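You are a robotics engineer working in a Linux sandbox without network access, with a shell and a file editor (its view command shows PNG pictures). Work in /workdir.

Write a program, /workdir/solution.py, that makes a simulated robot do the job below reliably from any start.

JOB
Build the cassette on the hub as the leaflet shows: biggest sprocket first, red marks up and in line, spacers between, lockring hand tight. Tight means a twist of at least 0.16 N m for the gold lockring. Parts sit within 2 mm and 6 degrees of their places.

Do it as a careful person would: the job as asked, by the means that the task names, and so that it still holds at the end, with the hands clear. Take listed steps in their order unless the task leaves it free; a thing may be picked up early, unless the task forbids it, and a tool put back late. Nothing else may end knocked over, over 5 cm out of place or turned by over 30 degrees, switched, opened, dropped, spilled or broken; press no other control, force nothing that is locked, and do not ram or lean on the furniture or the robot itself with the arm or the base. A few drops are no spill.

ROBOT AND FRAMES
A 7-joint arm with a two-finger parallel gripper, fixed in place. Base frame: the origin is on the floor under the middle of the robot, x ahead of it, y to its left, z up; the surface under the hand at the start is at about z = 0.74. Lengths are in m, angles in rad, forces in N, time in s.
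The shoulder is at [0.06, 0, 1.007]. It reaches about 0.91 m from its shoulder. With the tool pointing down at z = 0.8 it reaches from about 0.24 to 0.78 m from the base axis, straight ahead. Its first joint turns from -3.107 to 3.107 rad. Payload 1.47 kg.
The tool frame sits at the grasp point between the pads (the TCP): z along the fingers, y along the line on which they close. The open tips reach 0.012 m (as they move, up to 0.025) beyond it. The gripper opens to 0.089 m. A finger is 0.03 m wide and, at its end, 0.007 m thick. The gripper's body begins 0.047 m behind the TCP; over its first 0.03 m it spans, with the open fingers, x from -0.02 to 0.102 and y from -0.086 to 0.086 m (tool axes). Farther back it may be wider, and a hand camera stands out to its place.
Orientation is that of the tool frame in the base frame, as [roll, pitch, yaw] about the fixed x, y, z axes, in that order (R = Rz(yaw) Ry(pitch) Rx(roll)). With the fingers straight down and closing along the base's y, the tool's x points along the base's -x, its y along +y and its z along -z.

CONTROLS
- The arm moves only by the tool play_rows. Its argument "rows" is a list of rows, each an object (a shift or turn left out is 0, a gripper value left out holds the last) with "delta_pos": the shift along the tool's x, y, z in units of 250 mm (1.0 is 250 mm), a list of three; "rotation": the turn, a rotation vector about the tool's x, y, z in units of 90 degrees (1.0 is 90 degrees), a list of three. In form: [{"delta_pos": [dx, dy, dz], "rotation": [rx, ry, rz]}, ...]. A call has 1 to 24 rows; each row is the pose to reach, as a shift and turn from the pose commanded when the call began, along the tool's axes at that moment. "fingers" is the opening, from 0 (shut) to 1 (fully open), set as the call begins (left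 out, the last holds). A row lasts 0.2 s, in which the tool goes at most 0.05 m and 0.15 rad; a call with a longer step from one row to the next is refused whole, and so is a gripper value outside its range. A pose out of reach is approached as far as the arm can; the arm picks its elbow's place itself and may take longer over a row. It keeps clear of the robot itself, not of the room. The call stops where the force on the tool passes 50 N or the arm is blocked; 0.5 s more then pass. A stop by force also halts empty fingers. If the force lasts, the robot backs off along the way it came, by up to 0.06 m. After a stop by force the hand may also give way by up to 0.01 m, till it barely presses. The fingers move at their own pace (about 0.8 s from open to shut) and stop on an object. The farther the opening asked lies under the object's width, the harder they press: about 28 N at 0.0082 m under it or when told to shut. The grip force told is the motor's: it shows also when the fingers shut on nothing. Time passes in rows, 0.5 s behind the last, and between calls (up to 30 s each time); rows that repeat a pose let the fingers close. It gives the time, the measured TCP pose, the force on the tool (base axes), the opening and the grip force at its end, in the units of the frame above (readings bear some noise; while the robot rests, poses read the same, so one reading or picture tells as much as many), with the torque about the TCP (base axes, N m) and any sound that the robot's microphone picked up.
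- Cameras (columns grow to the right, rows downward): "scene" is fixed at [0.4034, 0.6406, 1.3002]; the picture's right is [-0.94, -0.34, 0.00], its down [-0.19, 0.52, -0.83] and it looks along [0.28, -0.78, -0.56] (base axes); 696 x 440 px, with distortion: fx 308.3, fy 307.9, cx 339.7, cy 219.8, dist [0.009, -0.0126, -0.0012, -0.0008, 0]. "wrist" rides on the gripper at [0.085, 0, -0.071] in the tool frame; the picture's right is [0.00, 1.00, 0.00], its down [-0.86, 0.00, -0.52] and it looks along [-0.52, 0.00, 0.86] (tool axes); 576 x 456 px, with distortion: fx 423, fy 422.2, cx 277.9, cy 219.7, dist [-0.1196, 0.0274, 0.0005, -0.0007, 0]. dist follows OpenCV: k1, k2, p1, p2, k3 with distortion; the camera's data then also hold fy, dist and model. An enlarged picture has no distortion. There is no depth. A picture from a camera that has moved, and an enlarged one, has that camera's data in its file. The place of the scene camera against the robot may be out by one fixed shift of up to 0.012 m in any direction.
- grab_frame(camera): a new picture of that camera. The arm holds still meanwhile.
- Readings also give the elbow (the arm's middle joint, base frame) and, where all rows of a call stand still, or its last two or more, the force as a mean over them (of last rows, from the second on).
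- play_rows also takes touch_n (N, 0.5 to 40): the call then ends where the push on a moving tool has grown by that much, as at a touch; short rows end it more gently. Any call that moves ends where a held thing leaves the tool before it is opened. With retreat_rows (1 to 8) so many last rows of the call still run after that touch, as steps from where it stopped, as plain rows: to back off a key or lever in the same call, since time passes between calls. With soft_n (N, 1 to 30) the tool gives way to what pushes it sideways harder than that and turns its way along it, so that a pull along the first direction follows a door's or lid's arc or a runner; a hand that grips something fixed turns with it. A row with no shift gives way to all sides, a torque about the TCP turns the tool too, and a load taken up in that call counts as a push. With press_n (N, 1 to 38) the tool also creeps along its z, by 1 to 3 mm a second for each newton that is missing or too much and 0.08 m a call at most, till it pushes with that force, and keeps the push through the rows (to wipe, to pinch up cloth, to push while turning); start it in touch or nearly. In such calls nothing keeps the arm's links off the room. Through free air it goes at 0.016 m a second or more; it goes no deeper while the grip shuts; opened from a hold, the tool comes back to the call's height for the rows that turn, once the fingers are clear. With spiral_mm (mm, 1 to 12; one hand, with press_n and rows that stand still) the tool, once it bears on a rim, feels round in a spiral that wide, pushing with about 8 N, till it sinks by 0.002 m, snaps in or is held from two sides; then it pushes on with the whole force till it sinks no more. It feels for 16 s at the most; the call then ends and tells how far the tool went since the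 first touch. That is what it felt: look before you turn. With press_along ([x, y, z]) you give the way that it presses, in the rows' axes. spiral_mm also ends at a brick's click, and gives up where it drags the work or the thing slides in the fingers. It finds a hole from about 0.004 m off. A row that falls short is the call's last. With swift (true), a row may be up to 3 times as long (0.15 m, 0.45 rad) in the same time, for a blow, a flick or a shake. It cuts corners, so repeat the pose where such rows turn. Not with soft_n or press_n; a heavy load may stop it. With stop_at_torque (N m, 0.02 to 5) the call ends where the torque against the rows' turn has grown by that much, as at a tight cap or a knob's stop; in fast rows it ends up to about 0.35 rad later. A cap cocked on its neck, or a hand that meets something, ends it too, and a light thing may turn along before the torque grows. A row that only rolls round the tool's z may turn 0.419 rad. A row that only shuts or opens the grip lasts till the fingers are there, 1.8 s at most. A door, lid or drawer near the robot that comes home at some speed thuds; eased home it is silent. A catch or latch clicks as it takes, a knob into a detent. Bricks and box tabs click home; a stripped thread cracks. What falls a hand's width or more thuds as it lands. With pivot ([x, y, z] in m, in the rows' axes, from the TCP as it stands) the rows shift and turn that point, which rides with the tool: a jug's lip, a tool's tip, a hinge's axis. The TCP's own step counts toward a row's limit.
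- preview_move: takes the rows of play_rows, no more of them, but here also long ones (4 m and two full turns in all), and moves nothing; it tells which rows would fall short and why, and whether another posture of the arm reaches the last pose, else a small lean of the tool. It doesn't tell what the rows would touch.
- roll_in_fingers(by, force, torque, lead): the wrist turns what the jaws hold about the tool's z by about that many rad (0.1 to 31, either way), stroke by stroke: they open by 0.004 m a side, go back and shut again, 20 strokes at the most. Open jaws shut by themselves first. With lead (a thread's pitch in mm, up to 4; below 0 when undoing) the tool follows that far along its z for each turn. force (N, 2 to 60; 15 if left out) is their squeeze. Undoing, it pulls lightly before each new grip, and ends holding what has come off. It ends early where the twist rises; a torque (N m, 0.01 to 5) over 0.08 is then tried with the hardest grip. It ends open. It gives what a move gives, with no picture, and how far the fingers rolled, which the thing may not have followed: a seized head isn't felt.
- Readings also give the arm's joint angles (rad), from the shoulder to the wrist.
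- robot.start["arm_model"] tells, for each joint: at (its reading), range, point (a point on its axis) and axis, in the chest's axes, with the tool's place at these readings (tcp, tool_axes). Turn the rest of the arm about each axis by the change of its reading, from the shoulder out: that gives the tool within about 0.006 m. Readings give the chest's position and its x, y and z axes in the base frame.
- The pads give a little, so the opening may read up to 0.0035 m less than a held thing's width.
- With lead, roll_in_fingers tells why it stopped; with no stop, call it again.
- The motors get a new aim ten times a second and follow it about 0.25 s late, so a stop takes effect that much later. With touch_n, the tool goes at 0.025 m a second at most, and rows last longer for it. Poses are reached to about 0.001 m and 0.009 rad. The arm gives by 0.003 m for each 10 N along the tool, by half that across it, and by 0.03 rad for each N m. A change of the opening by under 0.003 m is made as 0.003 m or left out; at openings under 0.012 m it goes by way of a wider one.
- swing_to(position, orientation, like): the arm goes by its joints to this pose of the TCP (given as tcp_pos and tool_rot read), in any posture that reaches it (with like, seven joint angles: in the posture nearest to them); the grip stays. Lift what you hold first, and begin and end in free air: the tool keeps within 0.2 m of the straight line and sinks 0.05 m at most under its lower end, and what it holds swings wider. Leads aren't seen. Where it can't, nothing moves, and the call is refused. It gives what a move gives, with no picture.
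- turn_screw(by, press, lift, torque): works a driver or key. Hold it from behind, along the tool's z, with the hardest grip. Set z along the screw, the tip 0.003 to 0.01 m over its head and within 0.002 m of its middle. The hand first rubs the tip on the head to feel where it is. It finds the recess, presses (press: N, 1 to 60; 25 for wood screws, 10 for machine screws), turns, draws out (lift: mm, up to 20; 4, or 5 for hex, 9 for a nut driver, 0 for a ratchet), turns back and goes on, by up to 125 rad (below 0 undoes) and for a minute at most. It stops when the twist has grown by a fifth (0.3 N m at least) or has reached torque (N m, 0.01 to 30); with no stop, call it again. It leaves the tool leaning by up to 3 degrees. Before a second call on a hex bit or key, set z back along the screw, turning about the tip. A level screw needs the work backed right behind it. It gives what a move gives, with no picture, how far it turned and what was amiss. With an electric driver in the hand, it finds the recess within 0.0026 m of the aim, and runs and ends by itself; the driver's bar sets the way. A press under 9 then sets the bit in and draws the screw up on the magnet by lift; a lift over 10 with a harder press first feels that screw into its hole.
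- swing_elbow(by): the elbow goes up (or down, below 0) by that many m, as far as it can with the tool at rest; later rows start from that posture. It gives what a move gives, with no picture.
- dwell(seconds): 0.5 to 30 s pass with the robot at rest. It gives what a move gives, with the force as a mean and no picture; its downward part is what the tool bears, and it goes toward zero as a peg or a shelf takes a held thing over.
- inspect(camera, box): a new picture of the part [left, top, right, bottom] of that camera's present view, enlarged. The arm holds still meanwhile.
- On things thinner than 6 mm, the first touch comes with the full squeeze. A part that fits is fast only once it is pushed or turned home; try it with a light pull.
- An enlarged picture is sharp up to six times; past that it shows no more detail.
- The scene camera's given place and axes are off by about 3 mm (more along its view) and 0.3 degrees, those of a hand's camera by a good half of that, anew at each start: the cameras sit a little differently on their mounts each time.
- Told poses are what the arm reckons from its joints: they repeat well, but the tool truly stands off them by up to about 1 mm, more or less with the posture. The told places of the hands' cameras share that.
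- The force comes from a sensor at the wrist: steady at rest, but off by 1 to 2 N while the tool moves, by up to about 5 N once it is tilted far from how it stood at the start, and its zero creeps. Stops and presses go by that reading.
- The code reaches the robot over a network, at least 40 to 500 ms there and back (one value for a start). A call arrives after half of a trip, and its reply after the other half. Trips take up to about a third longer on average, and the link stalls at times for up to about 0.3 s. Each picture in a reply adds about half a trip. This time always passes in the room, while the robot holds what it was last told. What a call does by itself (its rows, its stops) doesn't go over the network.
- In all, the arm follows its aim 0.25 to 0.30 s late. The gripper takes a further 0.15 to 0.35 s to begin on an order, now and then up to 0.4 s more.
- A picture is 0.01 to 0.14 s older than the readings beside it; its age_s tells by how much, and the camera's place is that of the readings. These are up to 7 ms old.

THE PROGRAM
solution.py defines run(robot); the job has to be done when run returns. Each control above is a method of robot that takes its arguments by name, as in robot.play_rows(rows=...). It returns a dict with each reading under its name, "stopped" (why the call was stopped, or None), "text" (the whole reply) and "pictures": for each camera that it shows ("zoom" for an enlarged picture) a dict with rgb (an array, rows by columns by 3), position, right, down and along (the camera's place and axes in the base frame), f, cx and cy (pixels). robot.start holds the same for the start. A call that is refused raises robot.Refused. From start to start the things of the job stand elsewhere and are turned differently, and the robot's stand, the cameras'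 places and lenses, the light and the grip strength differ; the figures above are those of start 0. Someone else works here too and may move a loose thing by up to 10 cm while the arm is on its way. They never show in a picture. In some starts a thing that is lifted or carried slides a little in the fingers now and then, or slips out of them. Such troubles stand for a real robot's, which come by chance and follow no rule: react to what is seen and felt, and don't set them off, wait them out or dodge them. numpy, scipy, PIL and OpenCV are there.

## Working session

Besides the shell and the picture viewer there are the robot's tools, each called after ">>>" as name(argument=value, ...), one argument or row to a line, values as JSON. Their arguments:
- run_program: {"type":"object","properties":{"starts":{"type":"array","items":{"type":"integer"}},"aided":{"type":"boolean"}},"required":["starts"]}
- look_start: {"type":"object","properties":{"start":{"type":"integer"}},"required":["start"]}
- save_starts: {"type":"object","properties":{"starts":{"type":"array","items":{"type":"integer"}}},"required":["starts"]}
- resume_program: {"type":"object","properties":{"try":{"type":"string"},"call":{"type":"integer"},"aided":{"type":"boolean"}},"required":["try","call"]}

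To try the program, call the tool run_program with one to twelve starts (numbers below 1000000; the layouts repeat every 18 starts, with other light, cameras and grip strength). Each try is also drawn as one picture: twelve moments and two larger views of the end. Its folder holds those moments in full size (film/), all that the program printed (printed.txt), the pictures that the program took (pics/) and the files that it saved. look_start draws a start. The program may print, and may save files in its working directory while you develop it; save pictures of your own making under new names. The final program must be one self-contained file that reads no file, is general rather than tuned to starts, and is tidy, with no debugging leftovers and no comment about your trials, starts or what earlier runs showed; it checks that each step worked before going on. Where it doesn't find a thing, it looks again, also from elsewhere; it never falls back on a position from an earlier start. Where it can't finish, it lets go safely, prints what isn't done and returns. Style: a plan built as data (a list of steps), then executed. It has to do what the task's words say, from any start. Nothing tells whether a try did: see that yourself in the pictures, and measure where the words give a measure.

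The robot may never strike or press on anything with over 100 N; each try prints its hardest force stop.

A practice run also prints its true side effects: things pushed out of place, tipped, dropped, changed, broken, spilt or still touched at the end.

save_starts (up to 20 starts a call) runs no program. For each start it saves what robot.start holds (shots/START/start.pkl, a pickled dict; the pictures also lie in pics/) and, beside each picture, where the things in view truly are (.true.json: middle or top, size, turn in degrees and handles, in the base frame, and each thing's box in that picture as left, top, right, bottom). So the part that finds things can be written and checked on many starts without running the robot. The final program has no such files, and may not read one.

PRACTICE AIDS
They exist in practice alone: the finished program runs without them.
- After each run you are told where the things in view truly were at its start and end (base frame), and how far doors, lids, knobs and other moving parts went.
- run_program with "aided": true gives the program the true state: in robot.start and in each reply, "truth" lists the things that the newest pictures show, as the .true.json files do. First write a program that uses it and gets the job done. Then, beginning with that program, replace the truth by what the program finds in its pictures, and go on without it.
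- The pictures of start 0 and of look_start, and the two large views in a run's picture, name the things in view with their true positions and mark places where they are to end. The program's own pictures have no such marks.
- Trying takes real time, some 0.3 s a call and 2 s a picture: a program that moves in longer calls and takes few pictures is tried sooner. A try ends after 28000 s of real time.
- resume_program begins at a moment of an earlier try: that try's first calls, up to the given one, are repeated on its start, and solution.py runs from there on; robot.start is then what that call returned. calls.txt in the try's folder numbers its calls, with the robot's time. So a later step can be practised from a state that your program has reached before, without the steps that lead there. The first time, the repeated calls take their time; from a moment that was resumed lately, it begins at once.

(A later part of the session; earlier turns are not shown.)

View /tmp/m1.png

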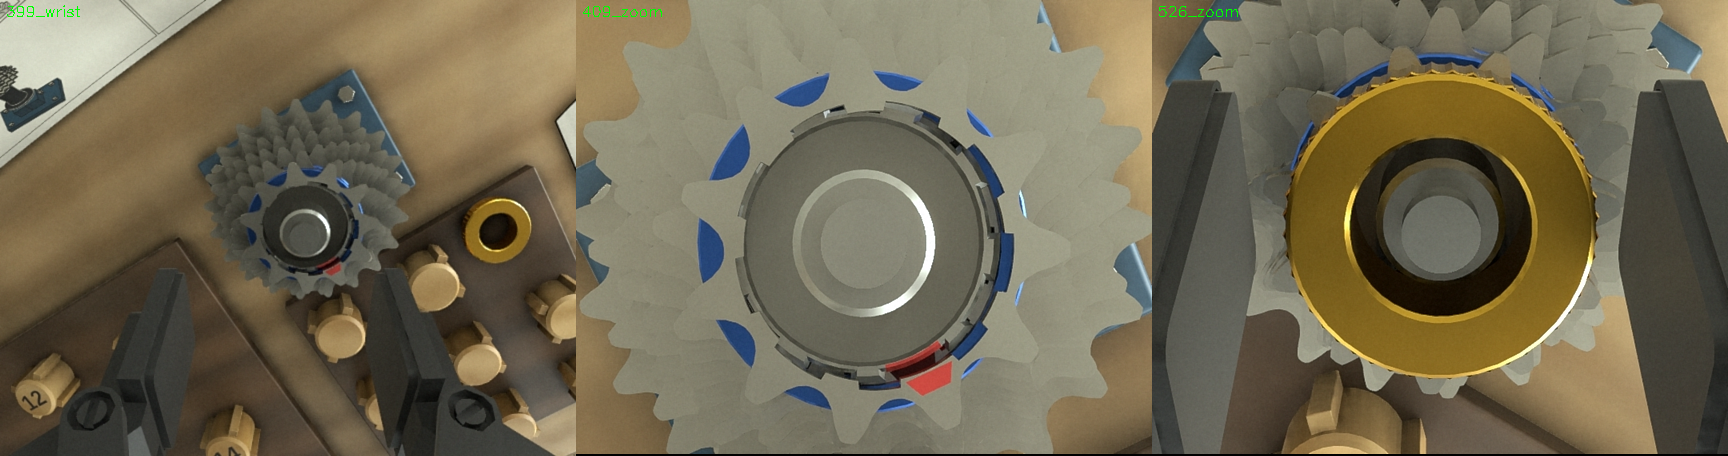

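```bash
cd /workdir/my/src; wc -l *.py; cat e_job.py
```

```text
  164 a_geometry.py
  180 b_shapes.py
  348 c_vision.py
  179 d_arm.py
   14 dbg.py
  684 e_job.py
   31 x1.py
   14 x10.py
    4 x11.py
   17 x2.py
   49 x3.py
   42 x4.py
   37 x5.py
   62 x6.py
   19 x7.py
   10 x8.py
   15 x9.py
 1869 total


# ---------------------------------------------------------------- the job

class Bench:
    """What has been seen where, and the search for what hasn't."""

    def __init__(self, arm):
        self.arm = arm
        self.seen = {part: [] for part in (HUB, *SPROCKETS, SPACER, LOCKRING)}     # (score, pose) of each sighting
        self.pegs = []      # places of the pegs that the parts wait on
        self.rows = 0.0     # direction of the rows of spacers
        self.side = 0.0     # direction between the last two views from above

    def places(self, *parts):
        return [pose.p for part in parts for _, pose in self.seen[part]]

    def distance_to_pegs(self, spot):
        return min(level_distance(spot, peg) for peg in self.pegs)

    def enter(self, part, score, pose):
        """Keeps the best sighting of each place."""
        if all(level_distance(pose.p, other.p) > 15 * MM or score > rival for rival, other in self.seen[part]):
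            self.forget(part, pose)
            self.seen[part].append((score, pose))

    def forget(self, part, pose):
        self.seen[part] = [entry for entry in self.seen[part] if level_distance(pose.p, entry[1].p) > 15 * MM]

    def search(self, wanted):
        """Surveys the bench anew until it has seen the wanted number of each part; returns the pictures."""
        arm, pictures = self.arm, []
        self.seen.update({part: [] for part in wanted})
        arm.rise()
        spots = [(np.radians(angle), 0.43) for angle in range(-75, 106, 30)]
        spots += [(np.radians(angle), 0.68) for angle in range(-70, 91, 20)]
        while spots and any(len(self.seen[part]) < count for part, count in wanted.items()):
            known = self.places(*self.seen)
            focus = np.mean(known, axis=0) if known else arm.aim.p
            spot = min(spots, key=lambda s: level_distance(viewpoint(*s).p, focus))
            spots.remove(spot)
            if not arm.swing(viewpoint(*spot)):
                log('swing refused', spot)  # DBG
                continue
            pictures.append(arm.picture())
            view = View(pictures[-1], arm.mount, arm.balance)
            edges = EdgeMap(view, Pose(view.middle_at(BENCH_HEIGHT)).at_height(0.0), 0.32)
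            for part in wanted:
                for score, pose in edges.detect(part, part.waits_at):
                    self.enter(part, score, turned_to_mark(part, view, pose)[0])
            log('survey', np.degrees(spot[0]), spot[1], [len(v) for v in self.seen.values()])  # DBG
        return pictures

    def look_down(self, spot):
        """Views straight down from either side of a spot; the sides change from look to look."""
        self.side += 1.1
        cameras = [Pose(spot + way * turn_z(self.side)[:, 0]).at_height(HUB.waits_at + 0.19).p for way in (-0.04, 0.04)]
        return [self.arm.look() for camera in cameras if self.arm.swing(overhead(camera))]

    def look_for(self, part, last_place, hub):
        """Finds a stray part, lying any way: near where it was last, else from ever farther pegs."""
        stations = sorted([hub.p, *self.pegs], key=lambda spot: level_distance(spot, last_place))
        others = self.places(part)
        self.arm.rise()
        self.arm.set_opening(0.09)
        while stations:
            station, views = stations[0], self.look_down(stations[0])
            stations = [spot for spot in stations if level_distance(spot, station) > 0.14]
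            log('  looking at', station * 1000, self.arm.reply['clock'])  # DBG
            middle = Pose(last_place if level_distance(station, last_place) < 0.1 else station).at_height(BOARD_HEIGHT)
            tiles = [Pose(spot) for spot in (middle.p, *middle.apply(ring_points(0.115, count=6)))]
            near = [(Pose(hub.p), 0.03, range(-24, 17, 4), 0.9)] if level_distance(station, hub.p) < 0.1 else []
            near += [(tiles[0], 0.07, range(-40, 57, 6), 0.9)]
            around = [(tile, 0.07, range(-12, 31, 6), 0.1) for tile in tiles[1:]]
            around += [(tile, 0.07, range(-40, 57, 8), 0.9) for tile in tiles[1:]]
            searches = [*product([views, views[::-1]], near), *product([views], around)] if views else []
            for pair, (centre, radius, rises, steepest) in searches:
                place = locate(pair, part, centre, radius, rises, steepest=steepest, lenience=0.08, others=others)
                if place is not None:
                    return place
        raise Setback(f"the {part.name} wasn't found")

    def take_stock(self, parts):
        """Notes where these parts wait, and their pegs; returns the pictures taken."""
        pictures = self.search(Counter(parts))
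        for part, entries in self.seen.items(): log('  stock', part.name, [(round(s, 2), (p.p[:2] * 1000).round(), round(np.degrees(p.yaw))) for s, p in entries])  # DBG
        self.pegs += self.places(*SPROCKETS, SPACER)
        steps = np.array([complex(*(a - b)[:2]) for a, b in combinations(self.places(SPACER), 2)])
        steps = steps[(abs(steps) > 50 * MM) & (abs(steps) < 78 * MM)]
        if len(steps):
            self.rows = np.angle(np.sum((steps / abs(steps)) ** 4)) / 4
        return pictures


@dataclass
class Load:
    """A part in the hand."""

    part: Part
    held: Pose          # its pose in the tool frame
    yaw: float          # its yaw on the hub
    face_up: bool = False
    tries: int = 0


class Job:
    """The state of the assembly, and the actions that the plan is made of."""

    def __init__(self, robot):
        self.arm = Arm(robot)
        self.bench = Bench(self.arm)
        self.hub = None
        self.drift = np.zeros(3)    # from where the hub shows from aside to where it shows from right above
        self.stack = []         # (part, height of its top over the hub's rim)
        self.load = None
        self.short_steps = 0    # how many more short steps the lockring is to be turned by
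        self.lost_at = None     # where the part of the present step was last known to be
        self.home = None        # where it waited
        self.misses = []        # headings at which it couldn't be picked up

    # ---- finding

    def survey(self):
        """Calibrates the hand camera on the fingers and notes where the parts wait."""
        arm = self.arm
        arm.set_opening(0.09)
        first = arm.picture()
        arm.mount, arm.balance = calibrate_mount([first]), colour_balance(first)
        pictures = self.bench.take_stock([HUB, *STACKING_ORDER])
        arm.mount = calibrate_mount([first] + pictures[:5])
        log('mount', arm.mount.offset_from(NOMINAL_MOUNT) * 1000)  # DBG

    def find_hub(self):
        """Measures the hub's place and the direction of its red mark from close by."""
        arm = self.arm
        if not self.bench.seen[HUB]:
            self.bench.search({HUB: 3})
        arm.rise()
        for _, guess in sorted(self.bench.seen[HUB], key=lambda entry: -entry[0]):
            for side in (0.0, 2.1, -2.1):
                if not arm.swing(overhead(guess.p + 0.055 * guess.spun(side).R[:, 0] + 0.19 * UP)):
                    continue
                view = arm.look()
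                found = EdgeMap(view, Pose(guess.p), 0.07).detect(HUB)
                log('hub candidates', [(s, fmt(p)) for s, p in found])  # DBG
                if not found and self.hub is None:
                    break
                pose, _ = turned_to_mark(HUB, view, found[0][1] if found else self.hub)
                pose, _ = measure([view], HUB, pose, shifts=along_sight(view, guess.p, (-4, 0, 4)))
                marked, clear = turned_to_mark(HUB, view, pose)
                pose = measure_hub(arm.look_at(HUB, marked), marked, lenience=0.1)
                log('hub', fmt(marked), clear, 'r', level_distance(marked.p, SHOULDER))  # DBG
                if clear and pose is not None:
                    self.hub = pose
                    return
        self.bench.seen[HUB] = []
        raise Setback("the hub wasn't found")

    def see_hub(self):
        """Measures the hub anew, as the arm's readings differ a little from posture to posture."""
        pose = measure_hub(self.arm.look_at(HUB, self.hub), self.hub)
        if pose is None:
            self.back_off()
            self.find_hub()
            raise Setback("the hub had to be found again")
        self.hub = pose

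    def see_load(self):
        """Measures how the part sits in the hand; returns the view."""
        load = self.load
        view = self.arm.look_at(load.part, self.arm.tool @ load.held)
        pose = locate([view], load.part, view.tool @ load.held, 15 * MM, rises=(-3, 0, 3, 6))
        if pose is None:
            raise Setback(f"the {load.part.name} doesn't show in the hand")
        load.held = view.tool.inverse() @ pose
        load.face_up = load.face_up or turned_to_mark(load.part, view, pose)[1]
        return view

    def whereabouts(self, part, stray):
        """Where the part was seen; it is looked for if it has gone missing."""
        sightings = self.bench.seen[part]
        if stray:
            return self.bench.look_for(part, self.hub.p if self.lost_at is None else self.lost_at, self.hub)
        if part is SPACER:
            return min((pose for _, pose in sightings), key=lambda pose: level_distance(pose.p, self.hub.p))
        return max(sightings, key=lambda entry: entry[0])[1]

    # ---- picking up

    def obstacles(self, place):
        """The hub, the pegs and the parts on them, other than what stands at this place, as upright posts."""
        x, y, rim = self.hub.p
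        posts = [(x, y, rim + 12 * MM, 9 * MM), (x, y, rim, 21 * MM), (x, y, rim - FLANGE_DEPTH, FLANGE_RADIUS)]
        posts += [(x, y, rim + top, part.width / 2) for part, top in self.stack]
        posts += [(*spot, part.width / 2) for part in (*SPROCKETS, LOCKRING) for spot in self.bench.places(part)]
        for x, y, z in self.bench.pegs:
            posts += [(x, y, z + 8 * MM, 17 * MM), (x, y, z, 22 * MM)]
        return np.array([post for post in posts if level_distance(np.array(post), place) > 12 * MM])

    def choose_grip(self, part, place, stray, present=None):
        """The tool pose that takes the part, and the part's yaw on the hub.

        The hand is in reach at both places, clear of the rest and, if its present pose is given, near to that.
        """
        hand, posts = hand_points(part.width + 11 * MM), self.obstacles(place.p)
        headings = turns = np.radians(np.arange(0, 360, 10))
        if part.teeth:
            headings = place.yaw + np.arange(2 * part.teeth) * np.pi / part.teeth
        elif part is SPACER and any(np.linalg.norm(place.p - peg) < 8 * MM for peg in self.bench.pegs):
            headings = self.bench.rows + np.arange(4) * np.pi / 2       # between the ribs that it rests on

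        def cost_at_hub(tool):
            wrist = wrist_angle(tool.p, tool.heading) + (0.0 if tool.lean > 0.1 else np.pi / 2)
            return min(strain(tool), 20) + 0.5 * abs(wrist) + 30 * max(-tool.lean - 0.1, tool.lean - 0.6, 0)

        options = []
        for lean in [*LEANS, *STEEP_LEANS] if stray else LEANS:
            easiest = min(turns, key=lambda heading: cost_at_hub(part.grip(self.hub.raised(0.03), heading, lean)))
            for heading in headings:
                tool = part.grip(place, heading, lean)
                yaw = self.hub.yaw if part.teeth else place.yaw + easiest - heading
                at_hub = Pose(self.hub.p + 0.03 * UP, turn_z(yaw)) @ place.inverse() @ tool
                gap = clearance(tool.apply(hand), posts)
                cost = (strain(tool.at_height(TRAVEL_HEIGHT)) + cost_at_hub(at_hub)
                        + lean * (8 + 1000 * abs(part.contact(place, heading))) + 2000 * part.slant(place, heading)
                        + 0.2 * abs(wrist_angle(tool.p, heading) - wrist_angle(at_hub.p, at_hub.heading))
                        + 3000 * max(8 * MM - gap, 0) + 100 * max(20 * MM - gap, 0)
                        + sum(10 * np.cos(heading - miss) ** 8 for miss in self.misses))
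                if present is not None:
                    cost += 3 * np.linalg.norm(tool.offset_from(present)[3:])
                options.append((cost, tool, yaw))
                options[-1] += (at_hub, gap)  # DBG
        best = min(options, key=lambda option: option[0]); options = [best[:3]]  # DBG
        log('  grip: cost %.1f wrists %.0f %.0f lean %.0f gap %.1f hublean %.0f slant %.1f' % (best[0], np.degrees(wrist_angle(place.p, best[1].heading)), np.degrees(wrist_angle(self.hub.p, best[3].heading)), np.degrees(best[1].lean), best[4] * 1000, np.degrees(best[3].lean), 1000 * part.slant(place, best[1].heading)))  # DBG
        _, tool, yaw = min(options, key=lambda option: option[0])
        return tool, yaw

    def approach(self, part, guess, stray):
        """Brings the open hand over the part and measures where it lies."""
        arm = self.arm
        self.bench.forget(part, guess)
        self.lost_at = guess.p
        arm.set_opening(part.width + 11 * MM)
        above = self.choose_grip(part, guess, stray)[0].raised(max(SPROCKETS[0].waits_at - guess.p[2], 0.0) + 0.028)
        if stray:
            arm.travel(above.at_height(max(above.p[2], TRAVEL_HEIGHT)))
            arm.move(above, step=0.005, settle=2, touch_n=4)
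            show(arm, 'above')  # DBG
            view = arm.look() if part.teeth else arm.look_at(part, guess, 14 * MM)
            return (locate([view], part, guess, 12 * MM, steepest=0.1, lenience=0.0)
                    or locate([view], part, Pose(guess.p), 12 * MM, steepest=0.1, lenience=0.0) or guess)
        arm.travel(above)
        show(arm, 'above')  # DBG
        place = locate([arm.look_at(part, guess, 22 * MM)], part, guess, 25 * MM, tilt_leeway=0.01)
        self.home = place if place is not None and place.tilt < 0.1 else guess
        if place is None:
            self.bench.take_stock(STACKING_ORDER[len(self.stack):])
            self.bench.forget(part, guess)
            self.lost_at = None if self.bench.seen[part] else guess.p
            raise Setback(f"the {part.name} isn't where it was")
        return place

    def pick_up(self, part, guess, stray):
        """Takes the part by its rim and lifts it."""
        arm, place = self.arm, self.approach(part, guess, stray)
        grip, yaw = self.choose_grip(part, place, stray, arm.aim)
        self.misses.append(grip.heading)
        over = grip.at_height(arm.aim.p[2])
        arm.move(over, grip.at_height(max(grip.p[2] + 0.012, over.p[2] - 0.016)), step=0.015, settle=2)
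        empty = arm.force[2]
        arm.move(grip, step=0.003, touch_n=3)
        show(arm, 'down %.1f' % ((arm.tool.p[2] - grip.p[2]) * 1000))  # DBG
        if arm.tool.p[2] - grip.p[2] > part.bite:
< truncated lines 293-401 >
...')  # DBG
            self.check_load()
            before = self.load_height()
            if before < max(goal, end) + 1.2 * MM:
                return
            if part is SPACER and before < 0.0 and len(efforts) < len(WIGGLES):
                return
            if not efforts:
                raise Setback(f"the {part.name} doesn't go down the hub")
            if len(efforts) == len(WIGGLES) - 1 and before > 0.0:
                self.check_for_slide()
            log('   wiggle', efforts[0])  # DBG
            self.wiggle(*efforts[0])
            if self.load_height() > before - 1.5 * MM:
                efforts.pop(0)

    def release(self):
        """Eases the push and lets go."""
        arm, part = self.arm, self.load.part
        arm.move(arm.aim.at_height(max(arm.aim.p[2], arm.tool.p[2])))
        self.lost_at, self.load = (arm.tool @ self.load.held).p, None
        arm.set_opening(part.width + 7 * MM)

    def is_seated(self, part, seat):
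        """Looks whether the part is in its place. One sprocket stands out from another best in the whole view."""
        arm = self.arm
        above = arm.aim.at_height(self.hub.p[2] + 0.05)
        arm.move(above, self.sighting_pose(above, turn_z(above.heading) @ [0.3, 0.0, -1.0]), step=0.015, settle=2)
        arm.catch_up()
        view = arm.look() if part.teeth else arm.look_at(part, self.hub.raised(seat / 2), 14 * MM)
        hub = measure_hub(view, self.hub) or self.hub
        guess = hub.raised(max(seat, 0.0))
        if part.teeth:
            guess, share = measure_on_hub(view, part, hub, seat)
            log('  seat: %.2f over, share %.2f' % ((guess.p[2] - hub.p[2] - seat) * 1000, share), guess.offset_from(hub)[[0, 1, 5]] * 1000)  # DBG
            if share > 0.45 and lies_right(part, guess, hub, seat):
                return True
        if part is SPACER and rim_is_covered(view, hub):
            return False
        place = locate([view], part, guess, 12 * MM, lenience=0.0 if part is SPACER else 0.12)
        if place is None:
            return part is SPACER and spacer_shows(view, hub, seat)
        log('  lies at', (place.p - hub.p) * 1000, 'seat %.1f' % (seat * 1000))  # DBG
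        return lies_right(part, place, hub, seat)

    def rest_on_rim(self):
        """Sets the sprocket in the hand down on the hub's rim, spline on spline; returns where it lies."""
        arm, part = self.arm, self.load.part
        crosswise = min((-0.35, 0.35), key=lambda turn: strain(self.on_axis(0.03, turn=turn)))
        arm.park(self.on_axis(part.thickness + 3 * MM, turn=crosswise))
        arm.move(self.on_axis(part.thickness - 2 * MM, turn=crosswise), step=0.002, touch_n=2)
        place = arm.tool @ self.load.held
        show(arm, 'on rim %.1f' % (self.load_height() * 1000))  # DBG
        self.release()
        self.back_off()
        return place

    def turn_over(self):
        """Turns the load face up: rests it on the hub, takes it again with the hand level and rolls the wrist."""
        arm, part = self.arm, self.load.part
        place = self.rest_on_rim()
        heading = min((heading_for(place.p, wrist) for wrist in (-0.9, 0.9)),
                      key=lambda heading: self.bench.distance_to_pegs(place.p + 0.15 * turn_z(heading)[:, 0]))
        heading += wrap(2 * part.teeth * (place.yaw - heading)) / (2 * part.teeth)
        before, after = pointing_down(heading, 1.52), pointing_down(heading + np.pi, -1.26)
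        room = part.thickness - max([top for other, top in self.stack if other.teeth], default=-FLANGE_DEPTH)
        spot = [np.clip(room - 17 * MM, -11 * MM, 8 * MM), 0.0, tip_reach(part.width) - 10 * MM]

        def holding(axes, height):
            return Pose(place.p + height * UP - axes @ spot, axes)

        arm.unwind()
        try:
            upright = min((holding(pointing_down(heading, lean), 0.09) for lean in (*LEANS, *STEEP_LEANS)), key=strain)
            if not (arm.travel(upright) and arm.move(holding(before, 0.09), settle=1) and arm.joints[5] > 0.5):
                raise Setback("the hand can't be held level")
            arm.move(holding(before, 0.035), step=0.01, settle=2)
            show(arm, 'level'); log(arm.joints)  # DBG
            place = locate([arm.look()], part, place, 6 * MM, steepest=0.1) or place
            if not (arm.park(holding(before, 0.035)) and arm.move(holding(before, 0.0), step=0.003, touch_n=4)):
                raise Setback(f"the level hand doesn't get round the {part.name}")
            arm.set_opening(part.width - FULL_SQUEEZE)
            self.load = Load(part, arm.tool.inverse() @ place, self.hub.yaw)
            show(arm, 'level grip')  # DBG
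            self.check_load()
            halfway = before @ turn_z(-np.copysign(np.pi / 2, arm.joints[6]))
            arm.move(holding(before, 0.09), holding(halfway, 0.09), holding(after, 0.09), step=0.015)
            show(arm, 'rolled'); log(arm.joints)  # DBG
            if arm.park(holding(after, 0.045)):
                arm.move(holding(after, 0.003), step=0.003, touch_n=4)
            show(arm, 'lowered %.1f' % (self.load_height() * 1000))  # DBG
            self.release()
        finally:
            self.back_off()
            arm.rise()

    def fetch(self, part, seat):
        """Takes the part into the hand, unless it turns out to have fallen into its place."""
        lost = self.lost_at is not None
        if lost and level_distance(self.arm.aim.p, self.hub.p) < 0.025 and self.is_seated(part, seat):
            return
        stray = lost or not self.bench.seen[part]
        guess = self.whereabouts(part, stray)
        if not lies_right(part, guess, self.hub, seat):
            self.pick_up(part, guess, stray)

    def fit(self, part, seat):
        """Slides the part in the hand down to its seat, and looks that it is seated."""
        self.load.tries += 1
        if self.home is not None and (self.load.tries > 3 or self.held_awkwardly()):
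            self.put_back()
            raise Setback(f"the {part.name} has to be gripped afresh")
        self.line_up()
        if not self.load.face_up:
            self.turn_over()
            raise Setback(f"the {part.name} lay face down")
        self.push_home(seat)
        self.release()
        if not self.is_seated(part, seat):
            raise Setback(f"the {part.name} isn't seated on the hub")

    def put_on(self, part):
        """Adds the part to the stack."""
        top = self.stack[-1][1] if self.stack else -FLANGE_DEPTH
        seat = THREAD_START if part is LOCKRING else top + part.thickness
        if self.load is None:
            self.fetch(part, seat)
        if self.load is not None:
            self.fit(part, seat)
        self.stack.append((part, seat))
        self.lost_at = self.home = None

    # ---- screwing

    def ring_grip(self, height, wrist, lean):
        """The tool pose that holds the lockring on the hub, its top this high over the rim."""
        grip = LOCKRING.grip(Pose(self.hub.p + self.drift).raised(height), heading_for(self.hub.p, wrist), lean)
        return grip.raised(LOCKRING.bite - TURNING_BITE)

    def choose_stroke(self):
        """The hand's lean and how far the wrist can then turn to either side of straight ahead."""
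        def sweep(lean):
            angles = np.arange(0.3, 2.35, 0.05)
            easy = [strain(self.ring_grip(THREAD_START, angle, lean)) == 0 for angle in angles]
            return angles[max(np.cumprod(easy).sum() - 1, 0)]

        lean = max(LEANS, key=lambda lean: sweep(lean) - lean)
        return lean, sweep(lean)

    def stroke(self, height, lean, sweep):
        """Grips the lockring, turns it clockwise through one sweep and lets go; returns the twist it held last.

        Once it resists, it is turned in short steps, with the twist read at rest after each.
        """
        arm, wrist = self.arm, -sweep
        idle = arm.twist_about(self.hub.p)
        arm.set_opening(LOCKRING.width - FULL_SQUEEZE)
        show(arm, 'regrip')  # DBG
        while True:
            if abs(arm.opening - LOCKRING.width) > 2 * MM:
                self.short_steps = 5
                raise Setback("the fingers aren't on the lockring")
            if wrist > sweep - 0.05 or self.short_steps and arm.twist_about(self.hub.p) - idle > HAND_TIGHT + 0.04:
                break
            end = min(wrist + (0.1 if self.short_steps else 3.0), sweep)
            angles = np.linspace(wrist, end, int((end - wrist) / 0.14) + 2)[1:]
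            poses = [self.ring_grip(height - 0.3 * MM - THREAD_LEAD * (angle + sweep), angle, lean) for angle in angles]
            free = arm.follow(poses, settle=2, stop_at_torque=2 * HAND_TIGHT if self.short_steps else SNUG)
            free = free and arm.twist_about(self.hub.p) - idle < 0.7 * SNUG
            self.short_steps = max(self.short_steps - 1, 0) if free else 5
            self.turned += wrist_angle(self.hub.p, arm.aim.heading) - wrist  # DBG
            wrist = max(wrist_angle(self.hub.p, arm.aim.heading), wrist + 0.02)
            show(arm, f'turned {self.turned:.2f} twist {arm.twist_about(self.hub.p) - idle:.2f}')  # DBG
        held = arm.twist_about(self.hub.p)
        arm.set_opening(LOCKRING.width + 8 * MM)
        log('  held %.2f' % (held - arm.twist_about(self.hub.p)))  # DBG
        return held - arm.twist_about(self.hub.p)

    def tighten(self):
        """Screws the lockring down stroke by stroke, watching it sink, until it holds a firm twist."""
        arm = self.arm
        lean, sweep = self.choose_stroke()
        log('  stroke', np.degrees(lean), sweep); self.turned = 0  # DBG
        ring = self.hub.raised(self.stack[-1][1])
        arm.set_opening(LOCKRING.width + 8 * MM)
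        arm.travel(self.ring_grip(THREAD_START + 0.015, -sweep, lean))
        for _ in range(int(1.6 * (THREAD_START - THREAD_END) / THREAD_LEAD / (2 * sweep))):
            ring = locate([arm.look_at(LOCKRING, ring)], LOCKRING, Pose(ring.p), 6 * MM, rises=(-6, -3, 0, 3),
                          tilt_leeway=0.005, steepest=0.1)
            if ring is None:
                raise Setback("the lockring doesn't show on the hub")
            height = max(ring.p[2] - self.hub.p[2], THREAD_END)
            log('  ring at %.2f' % ((ring.p[2] - self.hub.p[2]) * 1000))  # DBG
            self.stack[-1] = (LOCKRING, height)
            arm.park(self.ring_grip(height, -sweep, lean), step=0.005)
            if self.stroke(height, lean, sweep) > HAND_TIGHT:
                if height > THREAD_END + 2 * sweep * THREAD_LEAD + 1.5 * MM:
                    raise Setback("the lockring binds before it is home")
                return
            arm.catch_up()
            angles = np.linspace(wrist_angle(self.hub.p, arm.aim.heading), -sweep, int(sweep / 0.07) + 2)
            arm.follow([self.ring_grip(height, angle, lean) for angle in angles], settle=1)
        raise Setback("the lockring doesn't get tight")

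    # ---- ending a step

    def back_off(self):
        """Lifts the hand clear, after opening it a little unless it carries a part."""
        arm = self.arm
        if self.load is not None and not self.holds_load():
            self.lost_at, self.load = (arm.tool @ self.load.held).p, None
        elif self.load is None:
            arm.move(arm.aim.at_height(max(arm.aim.p[2], arm.tool.p[2])))
            arm.set_opening(arm.opening + 8 * MM)
        arm.move(arm.aim.at_height(max(arm.aim.p[2], TRAVEL_HEIGHT + 0.02)), step=0.01, settle=1)
        arm.catch_up()

    def withdraw(self):
        self.arm.rise()

    def give_up(self):
        self.back_off()
        if self.load is not None:
            self.put_back()
        self.withdraw()

    def put_back(self):
        """Sets the load down level where it waited, and lifts the hand clear."""
        arm, load = self.arm, self.load
        home = self.home.p if self.home is not None else self.lost_at
        hand, posts = hand_points(load.part.width + 7 * MM), self.obstacles(home)

        def over_home(yaw, height):
            return Pose(home + height * UP, turn_z(yaw)) @ load.held.inverse()

        def cost(yaw):
            tool = over_home(yaw, 0.0)
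            return (strain(tool.at_height(TRAVEL_HEIGHT)) + 1000 * max(12 * MM - clearance(tool.apply(hand), posts), 0)
                    + 0.5 * abs(wrist_angle(tool.p, tool.heading)))

        yaw = min(np.radians(np.arange(0, 360, 5)), key=cost)
        if load.part is SPACER:
            yaw = min(yaw + self.bench.rows - over_home(yaw, 0.0).heading + np.arange(4) * np.pi / 2, key=cost)
        log('  put back: cost %.1f lean %.0f' % (cost(yaw), np.degrees(over_home(yaw, 0).lean)))  # DBG
        arm.travel(over_home(yaw, 0.03))
        self.check_load()
        view = arm.look_at(load.part, arm.tool @ load.held)
        seen = locate([view], load.part, view.tool @ load.held, 15 * MM, rises=(-3, 0, 3, 6), lenience=0.0)
        load.held = load.held if seen is None else view.tool.inverse() @ seen
        if not arm.park(over_home(yaw, 0.013), step=0.006):
            self.home = self.hub.raised(load.part.thickness)
            raise Setback(f"the {load.part.name} couldn't be brought back")
        arm.move(over_home(yaw, -1 * MM), step=0.002, touch_n=2)
        show(arm, 'back %.1f' % (((arm.tool @ load.held).p[2] - home[2]) * 1000))  # DBG
        self.release()
        self.bench.enter(load.part, 1.0, Pose(home, turn_z(yaw)))
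        self.lost_at = None
        self.back_off()


# ---------------------------------------------------------------- the plan

@dataclass
class Step:
    title: str
    action: object
    arguments: tuple = ()


def make_plan():
    plan = [Step("look over the bench", Job.survey), Step("find the hub", Job.find_hub)]
    for index, part in enumerate(STACKING_ORDER):
        name = f"spacer {index // 2 + 1}" if part is SPACER else f"the {part.name}"
        plan.append(Step(f"put on {name}", Job.put_on, (part,)))
    return plan + [Step("screw the lockring tight", Job.tighten), Step("take the hand away", Job.withdraw)]


def carry_out(job, step):
    """Tries a step until it has worked; returns whether it did."""
    deadline = job.arm.clock + PATIENCE
    for attempt in range(ATTEMPTS):
        if job.arm.clock > deadline:
            break
        try:
            if attempt:
                job.back_off()
            step.action(job, *step.arguments)
            return True
        except (Setback, job.arm.robot.Refused) as trouble:
            print(f"Trying to {step.title}: {trouble}")
            log('TROUBLE', trouble)  # DBG
    return False


def run(robot):
    job, plan = Job(robot), make_plan()
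    for index, step in enumerate(plan):
        log('=====', step.title)  # DBG
        if not carry_out(job, step):
            carry_out(job, Step("let go", Job.give_up))
            print("Not done: " + "; ".join(step.title for step in plan[index:]))
            return
    print("The cassette is built and its lockring is tight.")
```

```bash
cd /workdir/my/src; cat c_vision.py
```

```text
# ---------------------------------------------------------------- seeing

def sample(image, pixels):
    """Bilinear values of an image at an array of (column, row) places of shape (m, n, 2)."""
    pixels = pixels.astype(np.float32)
    return cv2.remap(image, pixels[..., 0], pixels[..., 1], cv2.INTER_LINEAR, borderMode=cv2.BORDER_REPLICATE)


def edge_directions(image):
    """Doubled-angle edge directions: of about unit length on edges and zero elsewhere."""
    gx, gy = (cv2.Sobel(image, cv2.CV_32F, *order) / 8 for order in ((1, 0), (0, 1)))
    weight = 1 / ((gx * gx + gy * gy).sum(axis=2) + 25)
    return np.dstack([(gx * gx - gy * gy).sum(axis=2) * weight, 2 * (gx * gy).sum(axis=2) * weight])


class View:
    """A hand-camera picture, placed in the base frame through the calibrated mount."""

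    def __init__(self, picture, mount, balance=1.0):
        self.rgb, self.balance = picture["rgb"], balance
        axes = np.array([picture["right"], picture["down"], picture["along"]], float).T
        told = Pose(picture["position"], Rotation.from_matrix(axes).as_matrix())
        self.tool = told @ NOMINAL_MOUNT.inverse()
        self.camera = self.tool @ mount
        self.focal = np.array([picture["f"], picture.get("fy", picture["f"])], float)
        self.centre = np.array([picture["cx"], picture["cy"]], float)
        self.dist = np.array(picture.get("dist", np.zeros(5)), float)
        self.size = np.array(self.rgb.shape[1::-1])
        self._smooth, self._directions = {}, {}

    def project(self, points):
        local = (points - self.camera.p) @ self.camera.R
        xy = local[..., :2] / np.maximum(local[..., 2:], 1e-3)
        k1, k2, p1, p2, k3 = self.dist
        x, y = xy[..., 0], xy[..., 1]
        r2 = np.minimum(x * x + y * y, 1.5)
        gain = 1 + r2 * (k1 + r2 * (k2 + r2 * k3))
        xy = np.stack([x * gain + 2 * p1 * x * y + p2 * (r2 + 2 * x * x),
                       y * gain + 2 * p2 * x * y + p1 * (r2 + 2 * y * y)], axis=-1)
        return xy * self.focal + self.centre

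    def contains(self, pixels, margin=2):
        return ((pixels >= margin) & (pixels <= self.size - 1 - margin)).all(axis=-1)

    def in_line(self, point, other):
        """Whether two points show at about the same place."""
        return np.linalg.norm(self.project(point) - self.project(other)) < 10 * MM * self.pixels_per_metre(point)

    def pixels_per_metre(self, point):
        return self.focal[0] / max((point - self.camera.p) @ self.camera.R[:, 2], 0.02)

    def middle_at(self, z):
        """Where the camera's axis meets the level plane at height z."""
        along = self.camera.R[:, 2]
        return self.camera.p + along * (z - self.camera.p[2]) / along[2]

    def smooth(self, sigma):
        """The picture blurred, on a scale that evens out contrast between dark and bright."""
        sigma = round(sigma, 1)
        if sigma not in self._smooth:
            self._smooth[sigma] = cv2.GaussianBlur(np.sqrt(self.rgb.astype(np.float32) + 20) * 20, (0, 0), sigma)
        return self._smooth[sigma]

    def agreement(self, outline, pose, blur=0.35 * MM):
        """How well the picture's edges run along an outline: up to 1."""
        sigma = max(round(2 * blur * self.pixels_per_metre(pose.p)) / 2, 1.0)
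        if sigma not in self._directions:
            self._directions[sigma] = edge_directions(self.smooth(sigma) * sigma)
        _, pixels, normals = outline.in_view(self, pose)
        if len(pixels) < 20:
            return 0.0
        doubled = np.c_[normals[:, 0] ** 2 - normals[:, 1] ** 2, 2 * normals[:, 0] * normals[:, 1]]
        return float((sample(self._directions[sigma], pixels[None])[0] * doubled).sum(axis=1).mean())

    def colours(self, points):
        """Shares of red, green and blue at base-frame points, as three rows."""
        rgb = (sample(self.rgb, self.project(points)[None])[0] + 5.0) * self.balance
        return (rgb / rgb.sum(axis=1, keepdims=True)).T

    def redness(self, points):
        red, green, blue = self.colours(points)
        return red - 2 * green + blue


@lru_cache(maxsize=16)
def template_spectra(outline, yaw, size):
    """For each level of a turned outline, its height and the spectrum that correlates an edge map with it."""
    points = outline.points @ turn_z(yaw).T
    votes = -np.exp(2j * (np.arctan2(outline.tangents[:, 1], outline.tangents[:, 0]) + yaw)) / len(points)
    cells, levels = np.round(points[:, :2] / CELL).astype(int), np.round(points[:, 2] / (3 * MM))
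    layers = []
    for level in np.unique(levels):
        on, kernel = levels == level, np.zeros((size, size), np.complex64)
        np.add.at(kernel, (cells[on, 1], cells[on, 0]), votes[on])
        layers.append((points[on, 2].mean(), fft2(kernel).conj()))
    return layers


class EdgeMap:
    """A view's edges as they would lie on planes parallel to a frame's xy plane, for template search."""

    def __init__(self, view, frame, half_span):
        self.view, self.frame = view, frame
        size = next_fast_len(int(2 * half_span / CELL), real=True)
        self.steps = (np.arange(size) - size / 2) * CELL
        self._spectra = {}

    def spectrum(self, rise):
        key = round(rise / MM)
        if key not in self._spectra:
            x, y = np.meshgrid(self.steps, self.steps)
            pixels = self.view.project(self.frame.apply(np.dstack([x, y, np.full_like(x, rise)])))
            blur = max(0.5 * CELL * self.view.pixels_per_metre(self.frame.raised(rise).p), 0.5)
            flat = cv2.GaussianBlur(sample(self.view.smooth(blur), pixels), (0, 0), 0.7)
            field = edge_directions(flat) * self.view.contains(pixels)[..., None]
            self._spectra[key] = fft2(field[..., 0] + 1j * field[..., 1])
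        return self._spectra[key]

    def match(self, outline, rise, yaw):
        """For each cell, how well the outline fits with its origin there."""
        layers = template_spectra(outline, yaw, len(self.steps))
        return ifft2(sum(self.spectrum(rise + height) * spectrum for height, spectrum in layers)).real

    def detect(self, part, rise=0.0, lenience=0.0, most=24):
        """(score, pose) of all that looks like the part with its top this far over the frame's plane."""
        yaws = np.arange(8) * np.pi / 4 / part.teeth if part.teeth else [0.0]
        scores = np.array([self.match(part.template, rise, yaw) for yaw in yaws])
        best, found = scores.max(axis=0), []
        for _ in range(most):
            row, column = np.unravel_index(best.argmax(), best.shape)
            if best[row, column] < part.least_score - lenience:
                break
            pose = self.frame @ Pose([*self.steps[[column, row]], rise], turn_z(yaws[scores[:, row, column].argmax()]))
            if has_colour_of(part, self.view, pose):
                found.append((float(best[row, column]), pose))
            cv2.circle(best, (int(column), int(row)), 12, 0.0, -1)
        return found


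def has_colour_of(part, view, pose):
    """Spacers are blue, the lockring is golden and the hub stands on a blue plate."""
    if part is SPACER:
        red, _, blue = view.colours(pose.apply(ring_points(np.mean(SPACER_RADII))))
        return np.median(blue - red) > 0.05
    if part is LOCKRING:
        return np.median(view.redness(pose.apply(ring_points(np.mean(LOCKRING_RADII))))) < -0.055
    if part is HUB:
        red, _, blue = view.colours(pose.at_height(BENCH_HEIGHT + 5 * MM).apply(ring_points(35 * MM)))
        return np.mean(blue - red > 0.04) > 0.3
    return True


def turned_to_mark(part, view, pose):
    """The pose spun so that x points to the red mark, else to the widest spline; and whether the mark shows."""
    if part is HUB:
        turns = np.radians(np.arange(0, 360, 4))
        mark = np.c_[np.full(6, 16.2), np.zeros(6), np.linspace(-30, -8, 6)] * MM
    elif part.teeth:
        turns = np.arange(part.teeth) * 2 * np.pi / part.teeth
        mark = np.c_[np.linspace(17.2, min(20.5, part.width / MM / 2 - 4.6), 6), np.zeros((6, 2))] * MM
    else:
        return pose, True
    red = np.array([view.redness(pose.spun(turn).apply(mark)).mean() for turn in turns])
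    if part is HUB:
        red *= [pose.spun(turn).R[:, 0] @ (view.camera.p - pose.p) > 16 * MM for turn in turns]
        red = (np.roll(red, 2) + np.roll(red, 1) + red + np.roll(red, -1) + np.roll(red, -2)) / 5
    if red.max() - np.median(red) > 0.08:
        return pose.spun(turns[red.argmax()]), True
    return max((pose.spun(turn) for turn in turns), key=lambda spun: view.agreement(part.outline, spun)), False


def nearest_edges(view, pixels, normals, reach):
    """For each pixel, the signed distance along its normal to the best edge, and that edge's strength."""
    step = max(0.5, reach / 12)
    offsets = np.arange(-np.ceil(reach / step) - 2, np.ceil(reach / step) + 3) * step
    profile = sample(view.smooth(max(0.8, reach / 5)), pixels[:, None] + offsets[:, None] * normals[:, None])
    slope = np.linalg.norm(profile[:, 2:] - profile[:, :-2], axis=2) / (2 * step) * max(1.0, reach / 4)
    before, middle, after = slope[:, :-2], slope[:, 1:-1], slope[:, 2:]
    offsets = offsets[2:-2]
    merit = np.sqrt(middle) * np.exp(-(offsets / reach) ** 2) * ((middle >= before) & (middle >= after))
    at = np.arange(len(pixels)), merit.argmax(axis=1)
    bend = np.minimum(before[at] - 2 * middle[at] + after[at], -1e-6)
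    distance = offsets[at[1]] + step * np.clip((before[at] - after[at]) / (2 * bend), -0.5, 0.5)
    return distance, np.where(merit[at] > 0, middle[at], 0.0)


def fit_outline(views, outline, start, leeway, reaches=(1.0, 0.7, 0.5, 0.35, 0.25, 0.25), prior=None):
    """Pull a pose onto the pictures' edges; returns it with the share of its outline that matches.

    leeway is the expected spread about the prior (three shifts, three turns); reaches are in mm.
    """
    pose, prior, share = start, prior or start, 0.0
    stiffness = np.diag(1 / np.asarray(leeway, float) ** 2)
    for reach in reaches:
        matches = []
        for view in views:
            points, pixels, normals = outline.in_view(view, pose)
            if len(points) < 20:
                return pose, 0.0
            scale = view.pixels_per_metre(pose.p)
            window = max(reach * MM * scale, 1.5)
            distance, strength = nearest_edges(view, pixels, normals, window)
            matches.append((view, points, pixels + distance[:, None] * normals, normals,
                            np.clip((strength - 1.5) / 2.5, 0, 1), window, scale))
        for _ in range(4):
            hessian, gradient, shares = stiffness.copy(), stiffness @ prior.offset_from(pose), []
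            for view, points, edges, normals, trust, window, scale in matches:
                world = pose.apply(points)
                pixels = view.project(world)
                error = ((edges - pixels) * normals).sum(axis=1)
                by_shift = np.stack([((view.project(world + 1e-5 * axis) - pixels) * normals).sum(axis=1) / 1e-5
                                     for axis in np.eye(3)], axis=1)
                jacobian = np.c_[by_shift, np.cross(world - pose.p, by_shift)]
                weight = trust / (1 + (error / (0.3 * window)) ** 2) ** 2 / window ** 2
                hessian += jacobian.T @ (jacobian * weight[:, None])
                gradient += jacobian.T @ (error * weight)
                shares.append(np.mean(trust * (abs(error) < max(0.13 * MM * scale, 0.7))))
            pose, share = pose.nudged(np.linalg.solve(hessian, gradient)), float(np.mean(shares))
    return pose, share


def measure(views, part, guess, tilt_leeway=0.002, shifts=((0, 0, 0),)):
    """The best fit of a part near a guess, started at each of the shifts (mm), and its matching share."""
    spin = 0.05 if part.teeth or part is HUB else 1e-4
    leeway = [3 * MM] * 3 + [tilt_leeway] * 2 + [spin]
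    fits = [fit_outline(views, part.outline, Pose(guess.p + np.array(shift) * MM, guess.R), leeway,
                        reaches=reaches, prior=guess)
            for shift in shifts for reaches in ((0.7, 0.5, 0.35, 0.25, 0.25), (2, 1.5, 1, 0.7, 0.5, 0.35, 0.25, 0.25))]
    return max(fits, key=lambda fit: fit[1])


def along_sight(view, point, distances):
    """Shifts (mm) along the line of sight to a point: where one picture leaves the most doubt."""
    return [distance * unit(point - view.camera.p) for distance in distances]


def locate(views, part, guess, radius, rises=(-4, 0, 4), tilt_leeway=0.03, steepest=0.35, lenience=0.12, others=()):
    """The part's pose within a radius of a guess, or None if it doesn't show there.

    It is tried at these rises (mm) over the guess, and at ever greater tilts until it fits well.
    What shows at the other places given is passed over.
    """
    view = views[0]

    def eligible(start):
        return (level_distance(start.p, guess.p) < radius and has_colour_of(part, view, start)
                and not any(view.in_line(start.p, other) for other in others))

    def promise(entry):
        return entry[0] + sum(other.agreement(part.template, entry[1], 1 * MM) for other in views[1:])

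    pose, share = measure(views, part, guess, tilt_leeway)
    share *= eligible(pose)
    for ring, tilt in enumerate(np.arange(0.0, steepest, 0.17)):
        found = []
        for axis in ring_points(tilt, count=min(6 * ring, 18) or 1):
            edges = EdgeMap(view, guess.nudged(np.r_[0.0, 0.0, 0.0, axis]), radius + part.width / 2 + 5 * MM)
            found += [entry for rise in rises for entry in edges.detect(part, rise * MM, 0.42, most=5)
                      if eligible(entry[1])]
        starts = [turned_to_mark(part, view, start)[0] for _, start in sorted(found, key=promise)[-4:]]
        fits = [measure(views, part, start, 0.08 if tilt else tilt_leeway, along_sight(view, start.p, (-1.5, 0, 1.5)))
                for start in starts]
        fit, fit_share = max((fit for fit in fits if eligible(fit[0])), key=lambda fit: fit[1], default=(None, 0.0))
        if fit_share > share + min(0.35 * tilt, 0.12):      # a ring fits a mirrored tilt about as well as its own
            pose, share = fit, fit_share
        if share > part.least_share + (0.15 if part.teeth else 0.06):
            break
    if part.teeth and len(views) > 1 and 0.3 < share < 0.66:      # two views can disagree by a millimetre
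        alone = measure([view], part, pose, 0.08, along_sight(view, pose.p, (-3, -1.5, 0, 1.5, 3)))
        pose, share = alone if alone[1] > 0.72 else (pose, share)
    pose, marked = max((turned_to_mark(part, other, pose) for other in views), key=lambda turned: turned[1])
    log('   locate', part.name, fmt(pose), 'share %.2f' % share, marked, 'shift', (pose.p - guess.p) * 1000, 'level %.2f' % tilt)  # DBG
    return pose if share > part.least_share - (lenience if marked else -0.04) else None


def measure_hub(view, guess, lenience=0.0):
    """The hub's upright pose within a few millimetres of a guess, or None if it doesn't show there."""
    pose, share = measure([view], HUB, guess)
    if share < HUB.least_share + 0.12:
        pose, share = measure([view], HUB, guess, shifts=list(product((-1.5, 0, 1.5), (-1.5, 0, 1.5), (-2, 0, 2))))
    log('   hub', fmt(pose), 'share %.2f' % share, 'moved', (pose.p - guess.p) * 1000)  # DBG
    return Pose(pose.p, turn_z(pose.yaw)) if share > HUB.least_share - lenience else None


def hub_drift(view, hub, ring):
    """How far to the picture's side of its known place the hub shows through a held ring; None if it's unclear."""
    eye, points = ring.inverse().apply(view.camera.p), (ring.inverse() @ hub).apply(HUB.outline.points)
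    crossing = eye + (points - eye) * eye[2] / (eye[2] - points[:, 2:])
    visible = HUB.outline.only(np.linalg.norm(crossing, axis=1) < 14.8 * MM)
    fits = [fit_outline([view], visible, Pose(hub.p + np.array([x, y, 0]) * MM, hub.R), [2 * MM] * 2 + [1e-4] * 4,
                        reaches=(0.7, 0.5, 0.35, 0.25, 0.25), prior=hub) for x, y in product((-0.8, 0, 0.8), repeat=2)]
    pose, share = max(fits, key=lambda fit: fit[1])
    side = unit(view.camera.R[:, 0] * [1, 1, 0])
    log('   drift', (pose.p - hub.p) * 1000, 'side', side * (side @ (pose.p - hub.p)) * 1000, 'share %.2f' % share)  # DBG
    return side * (side @ (pose.p - hub.p)) if share > 0.42 else None


def measure_on_hub(view, part, hub, seat):
    """A sprocket's best fit on the hub's axis, from its seat upward, and its matching share."""
    places = [hub.raised(height) for height in np.arange(seat - 2 * MM, 8 * MM, 0.5 * MM)]
    guess = max(places, key=lambda place: view.agreement(part.template, place))
    return measure([view], part, guess, shifts=[(0, 0, rise) for rise in (-1, 0, 1)])


def lies_right(part, place, hub, seat):
    """Whether a part at this place is on the hub as it should be. It may hang a little: the next part takes it down."""
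    if part.teeth:
        highest = np.clip(-1 * MM, seat + 1.3 * MM, seat + 4.5 * MM)
    else:
        highest = 0.3 * MM if part is SPACER else seat + 2 * MM
    in_line = not part.teeth or abs(wrap(place.yaw - hub.yaw)) < np.radians(5)
    return in_line and seat - 8 * MM < place.p[2] - hub.p[2] < highest and level_distance(place.p, hub.p) < 2 * MM


def spacer_shows(view, hub, seat):
    """Whether a blue ring lies round the hub on the camera's side, anywhere from its seat upward."""
    ring = ring_points(np.mean(SPACER_RADII))
    near = ring[unit(ring)[:, :2] @ unit((view.camera.p - hub.p)[:2]) > 0.5]
    colours = [view.colours(near + hub.raised(height).p) for height in np.arange(seat, 0.0, 1 * MM)]
    log('   blue', np.array([np.mean(blue - red > 0.05) for red, _, blue in colours])[::3])  # DBG
    return any(np.mean(blue - red > 0.05) > 0.6 for red, _, blue in colours)


def rim_is_covered(view, hub):
    """Whether something blue lies across the hub's rim."""
    red, _, blue = view.colours(hub.apply(ring_points(15 * MM, count=72)))
    log('   rim blue %.2f' % np.mean(blue - red > 0.12))  # DBG
    return np.mean(blue - red > 0.12) > 0.08


def colour_balance(picture):
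    """Gains for red, green and blue that take out the colour cast, judged by the fully open fingers."""
    view = View(picture, NOMINAL_MOUNT)
    pads = np.array(list(product(range(-10, 11, 2), (-44.4, 44.4), range(-14, 5, 2)))) * MM
    return FINGER_COLOUR / np.median(view.colours(view.tool.apply(pads)), axis=1)


def calibrate_mount(pictures):
    """The camera's true mount, from where the fully open fingers show."""
    views = [View(picture, NOMINAL_MOUNT) for picture in pictures]
    for view in views:
        view.camera = NOMINAL_MOUNT
    fits = [fit_outline(views, finger_outline(), Pose(depth * MM * NOMINAL_MOUNT.R[:, 2]), [3 * MM] * 3 + [0.003] * 3,
                        reaches=(3, 2, 1.2, 0.8, 0.5, 0.4, 0.4), prior=Pose()) for depth in (-6, -3, 0, 3, 6)]
    fingers, _ = max(fits, key=lambda fit: fit[1])
    return fingers.inverse() @ NOMINAL_MOUNT
```

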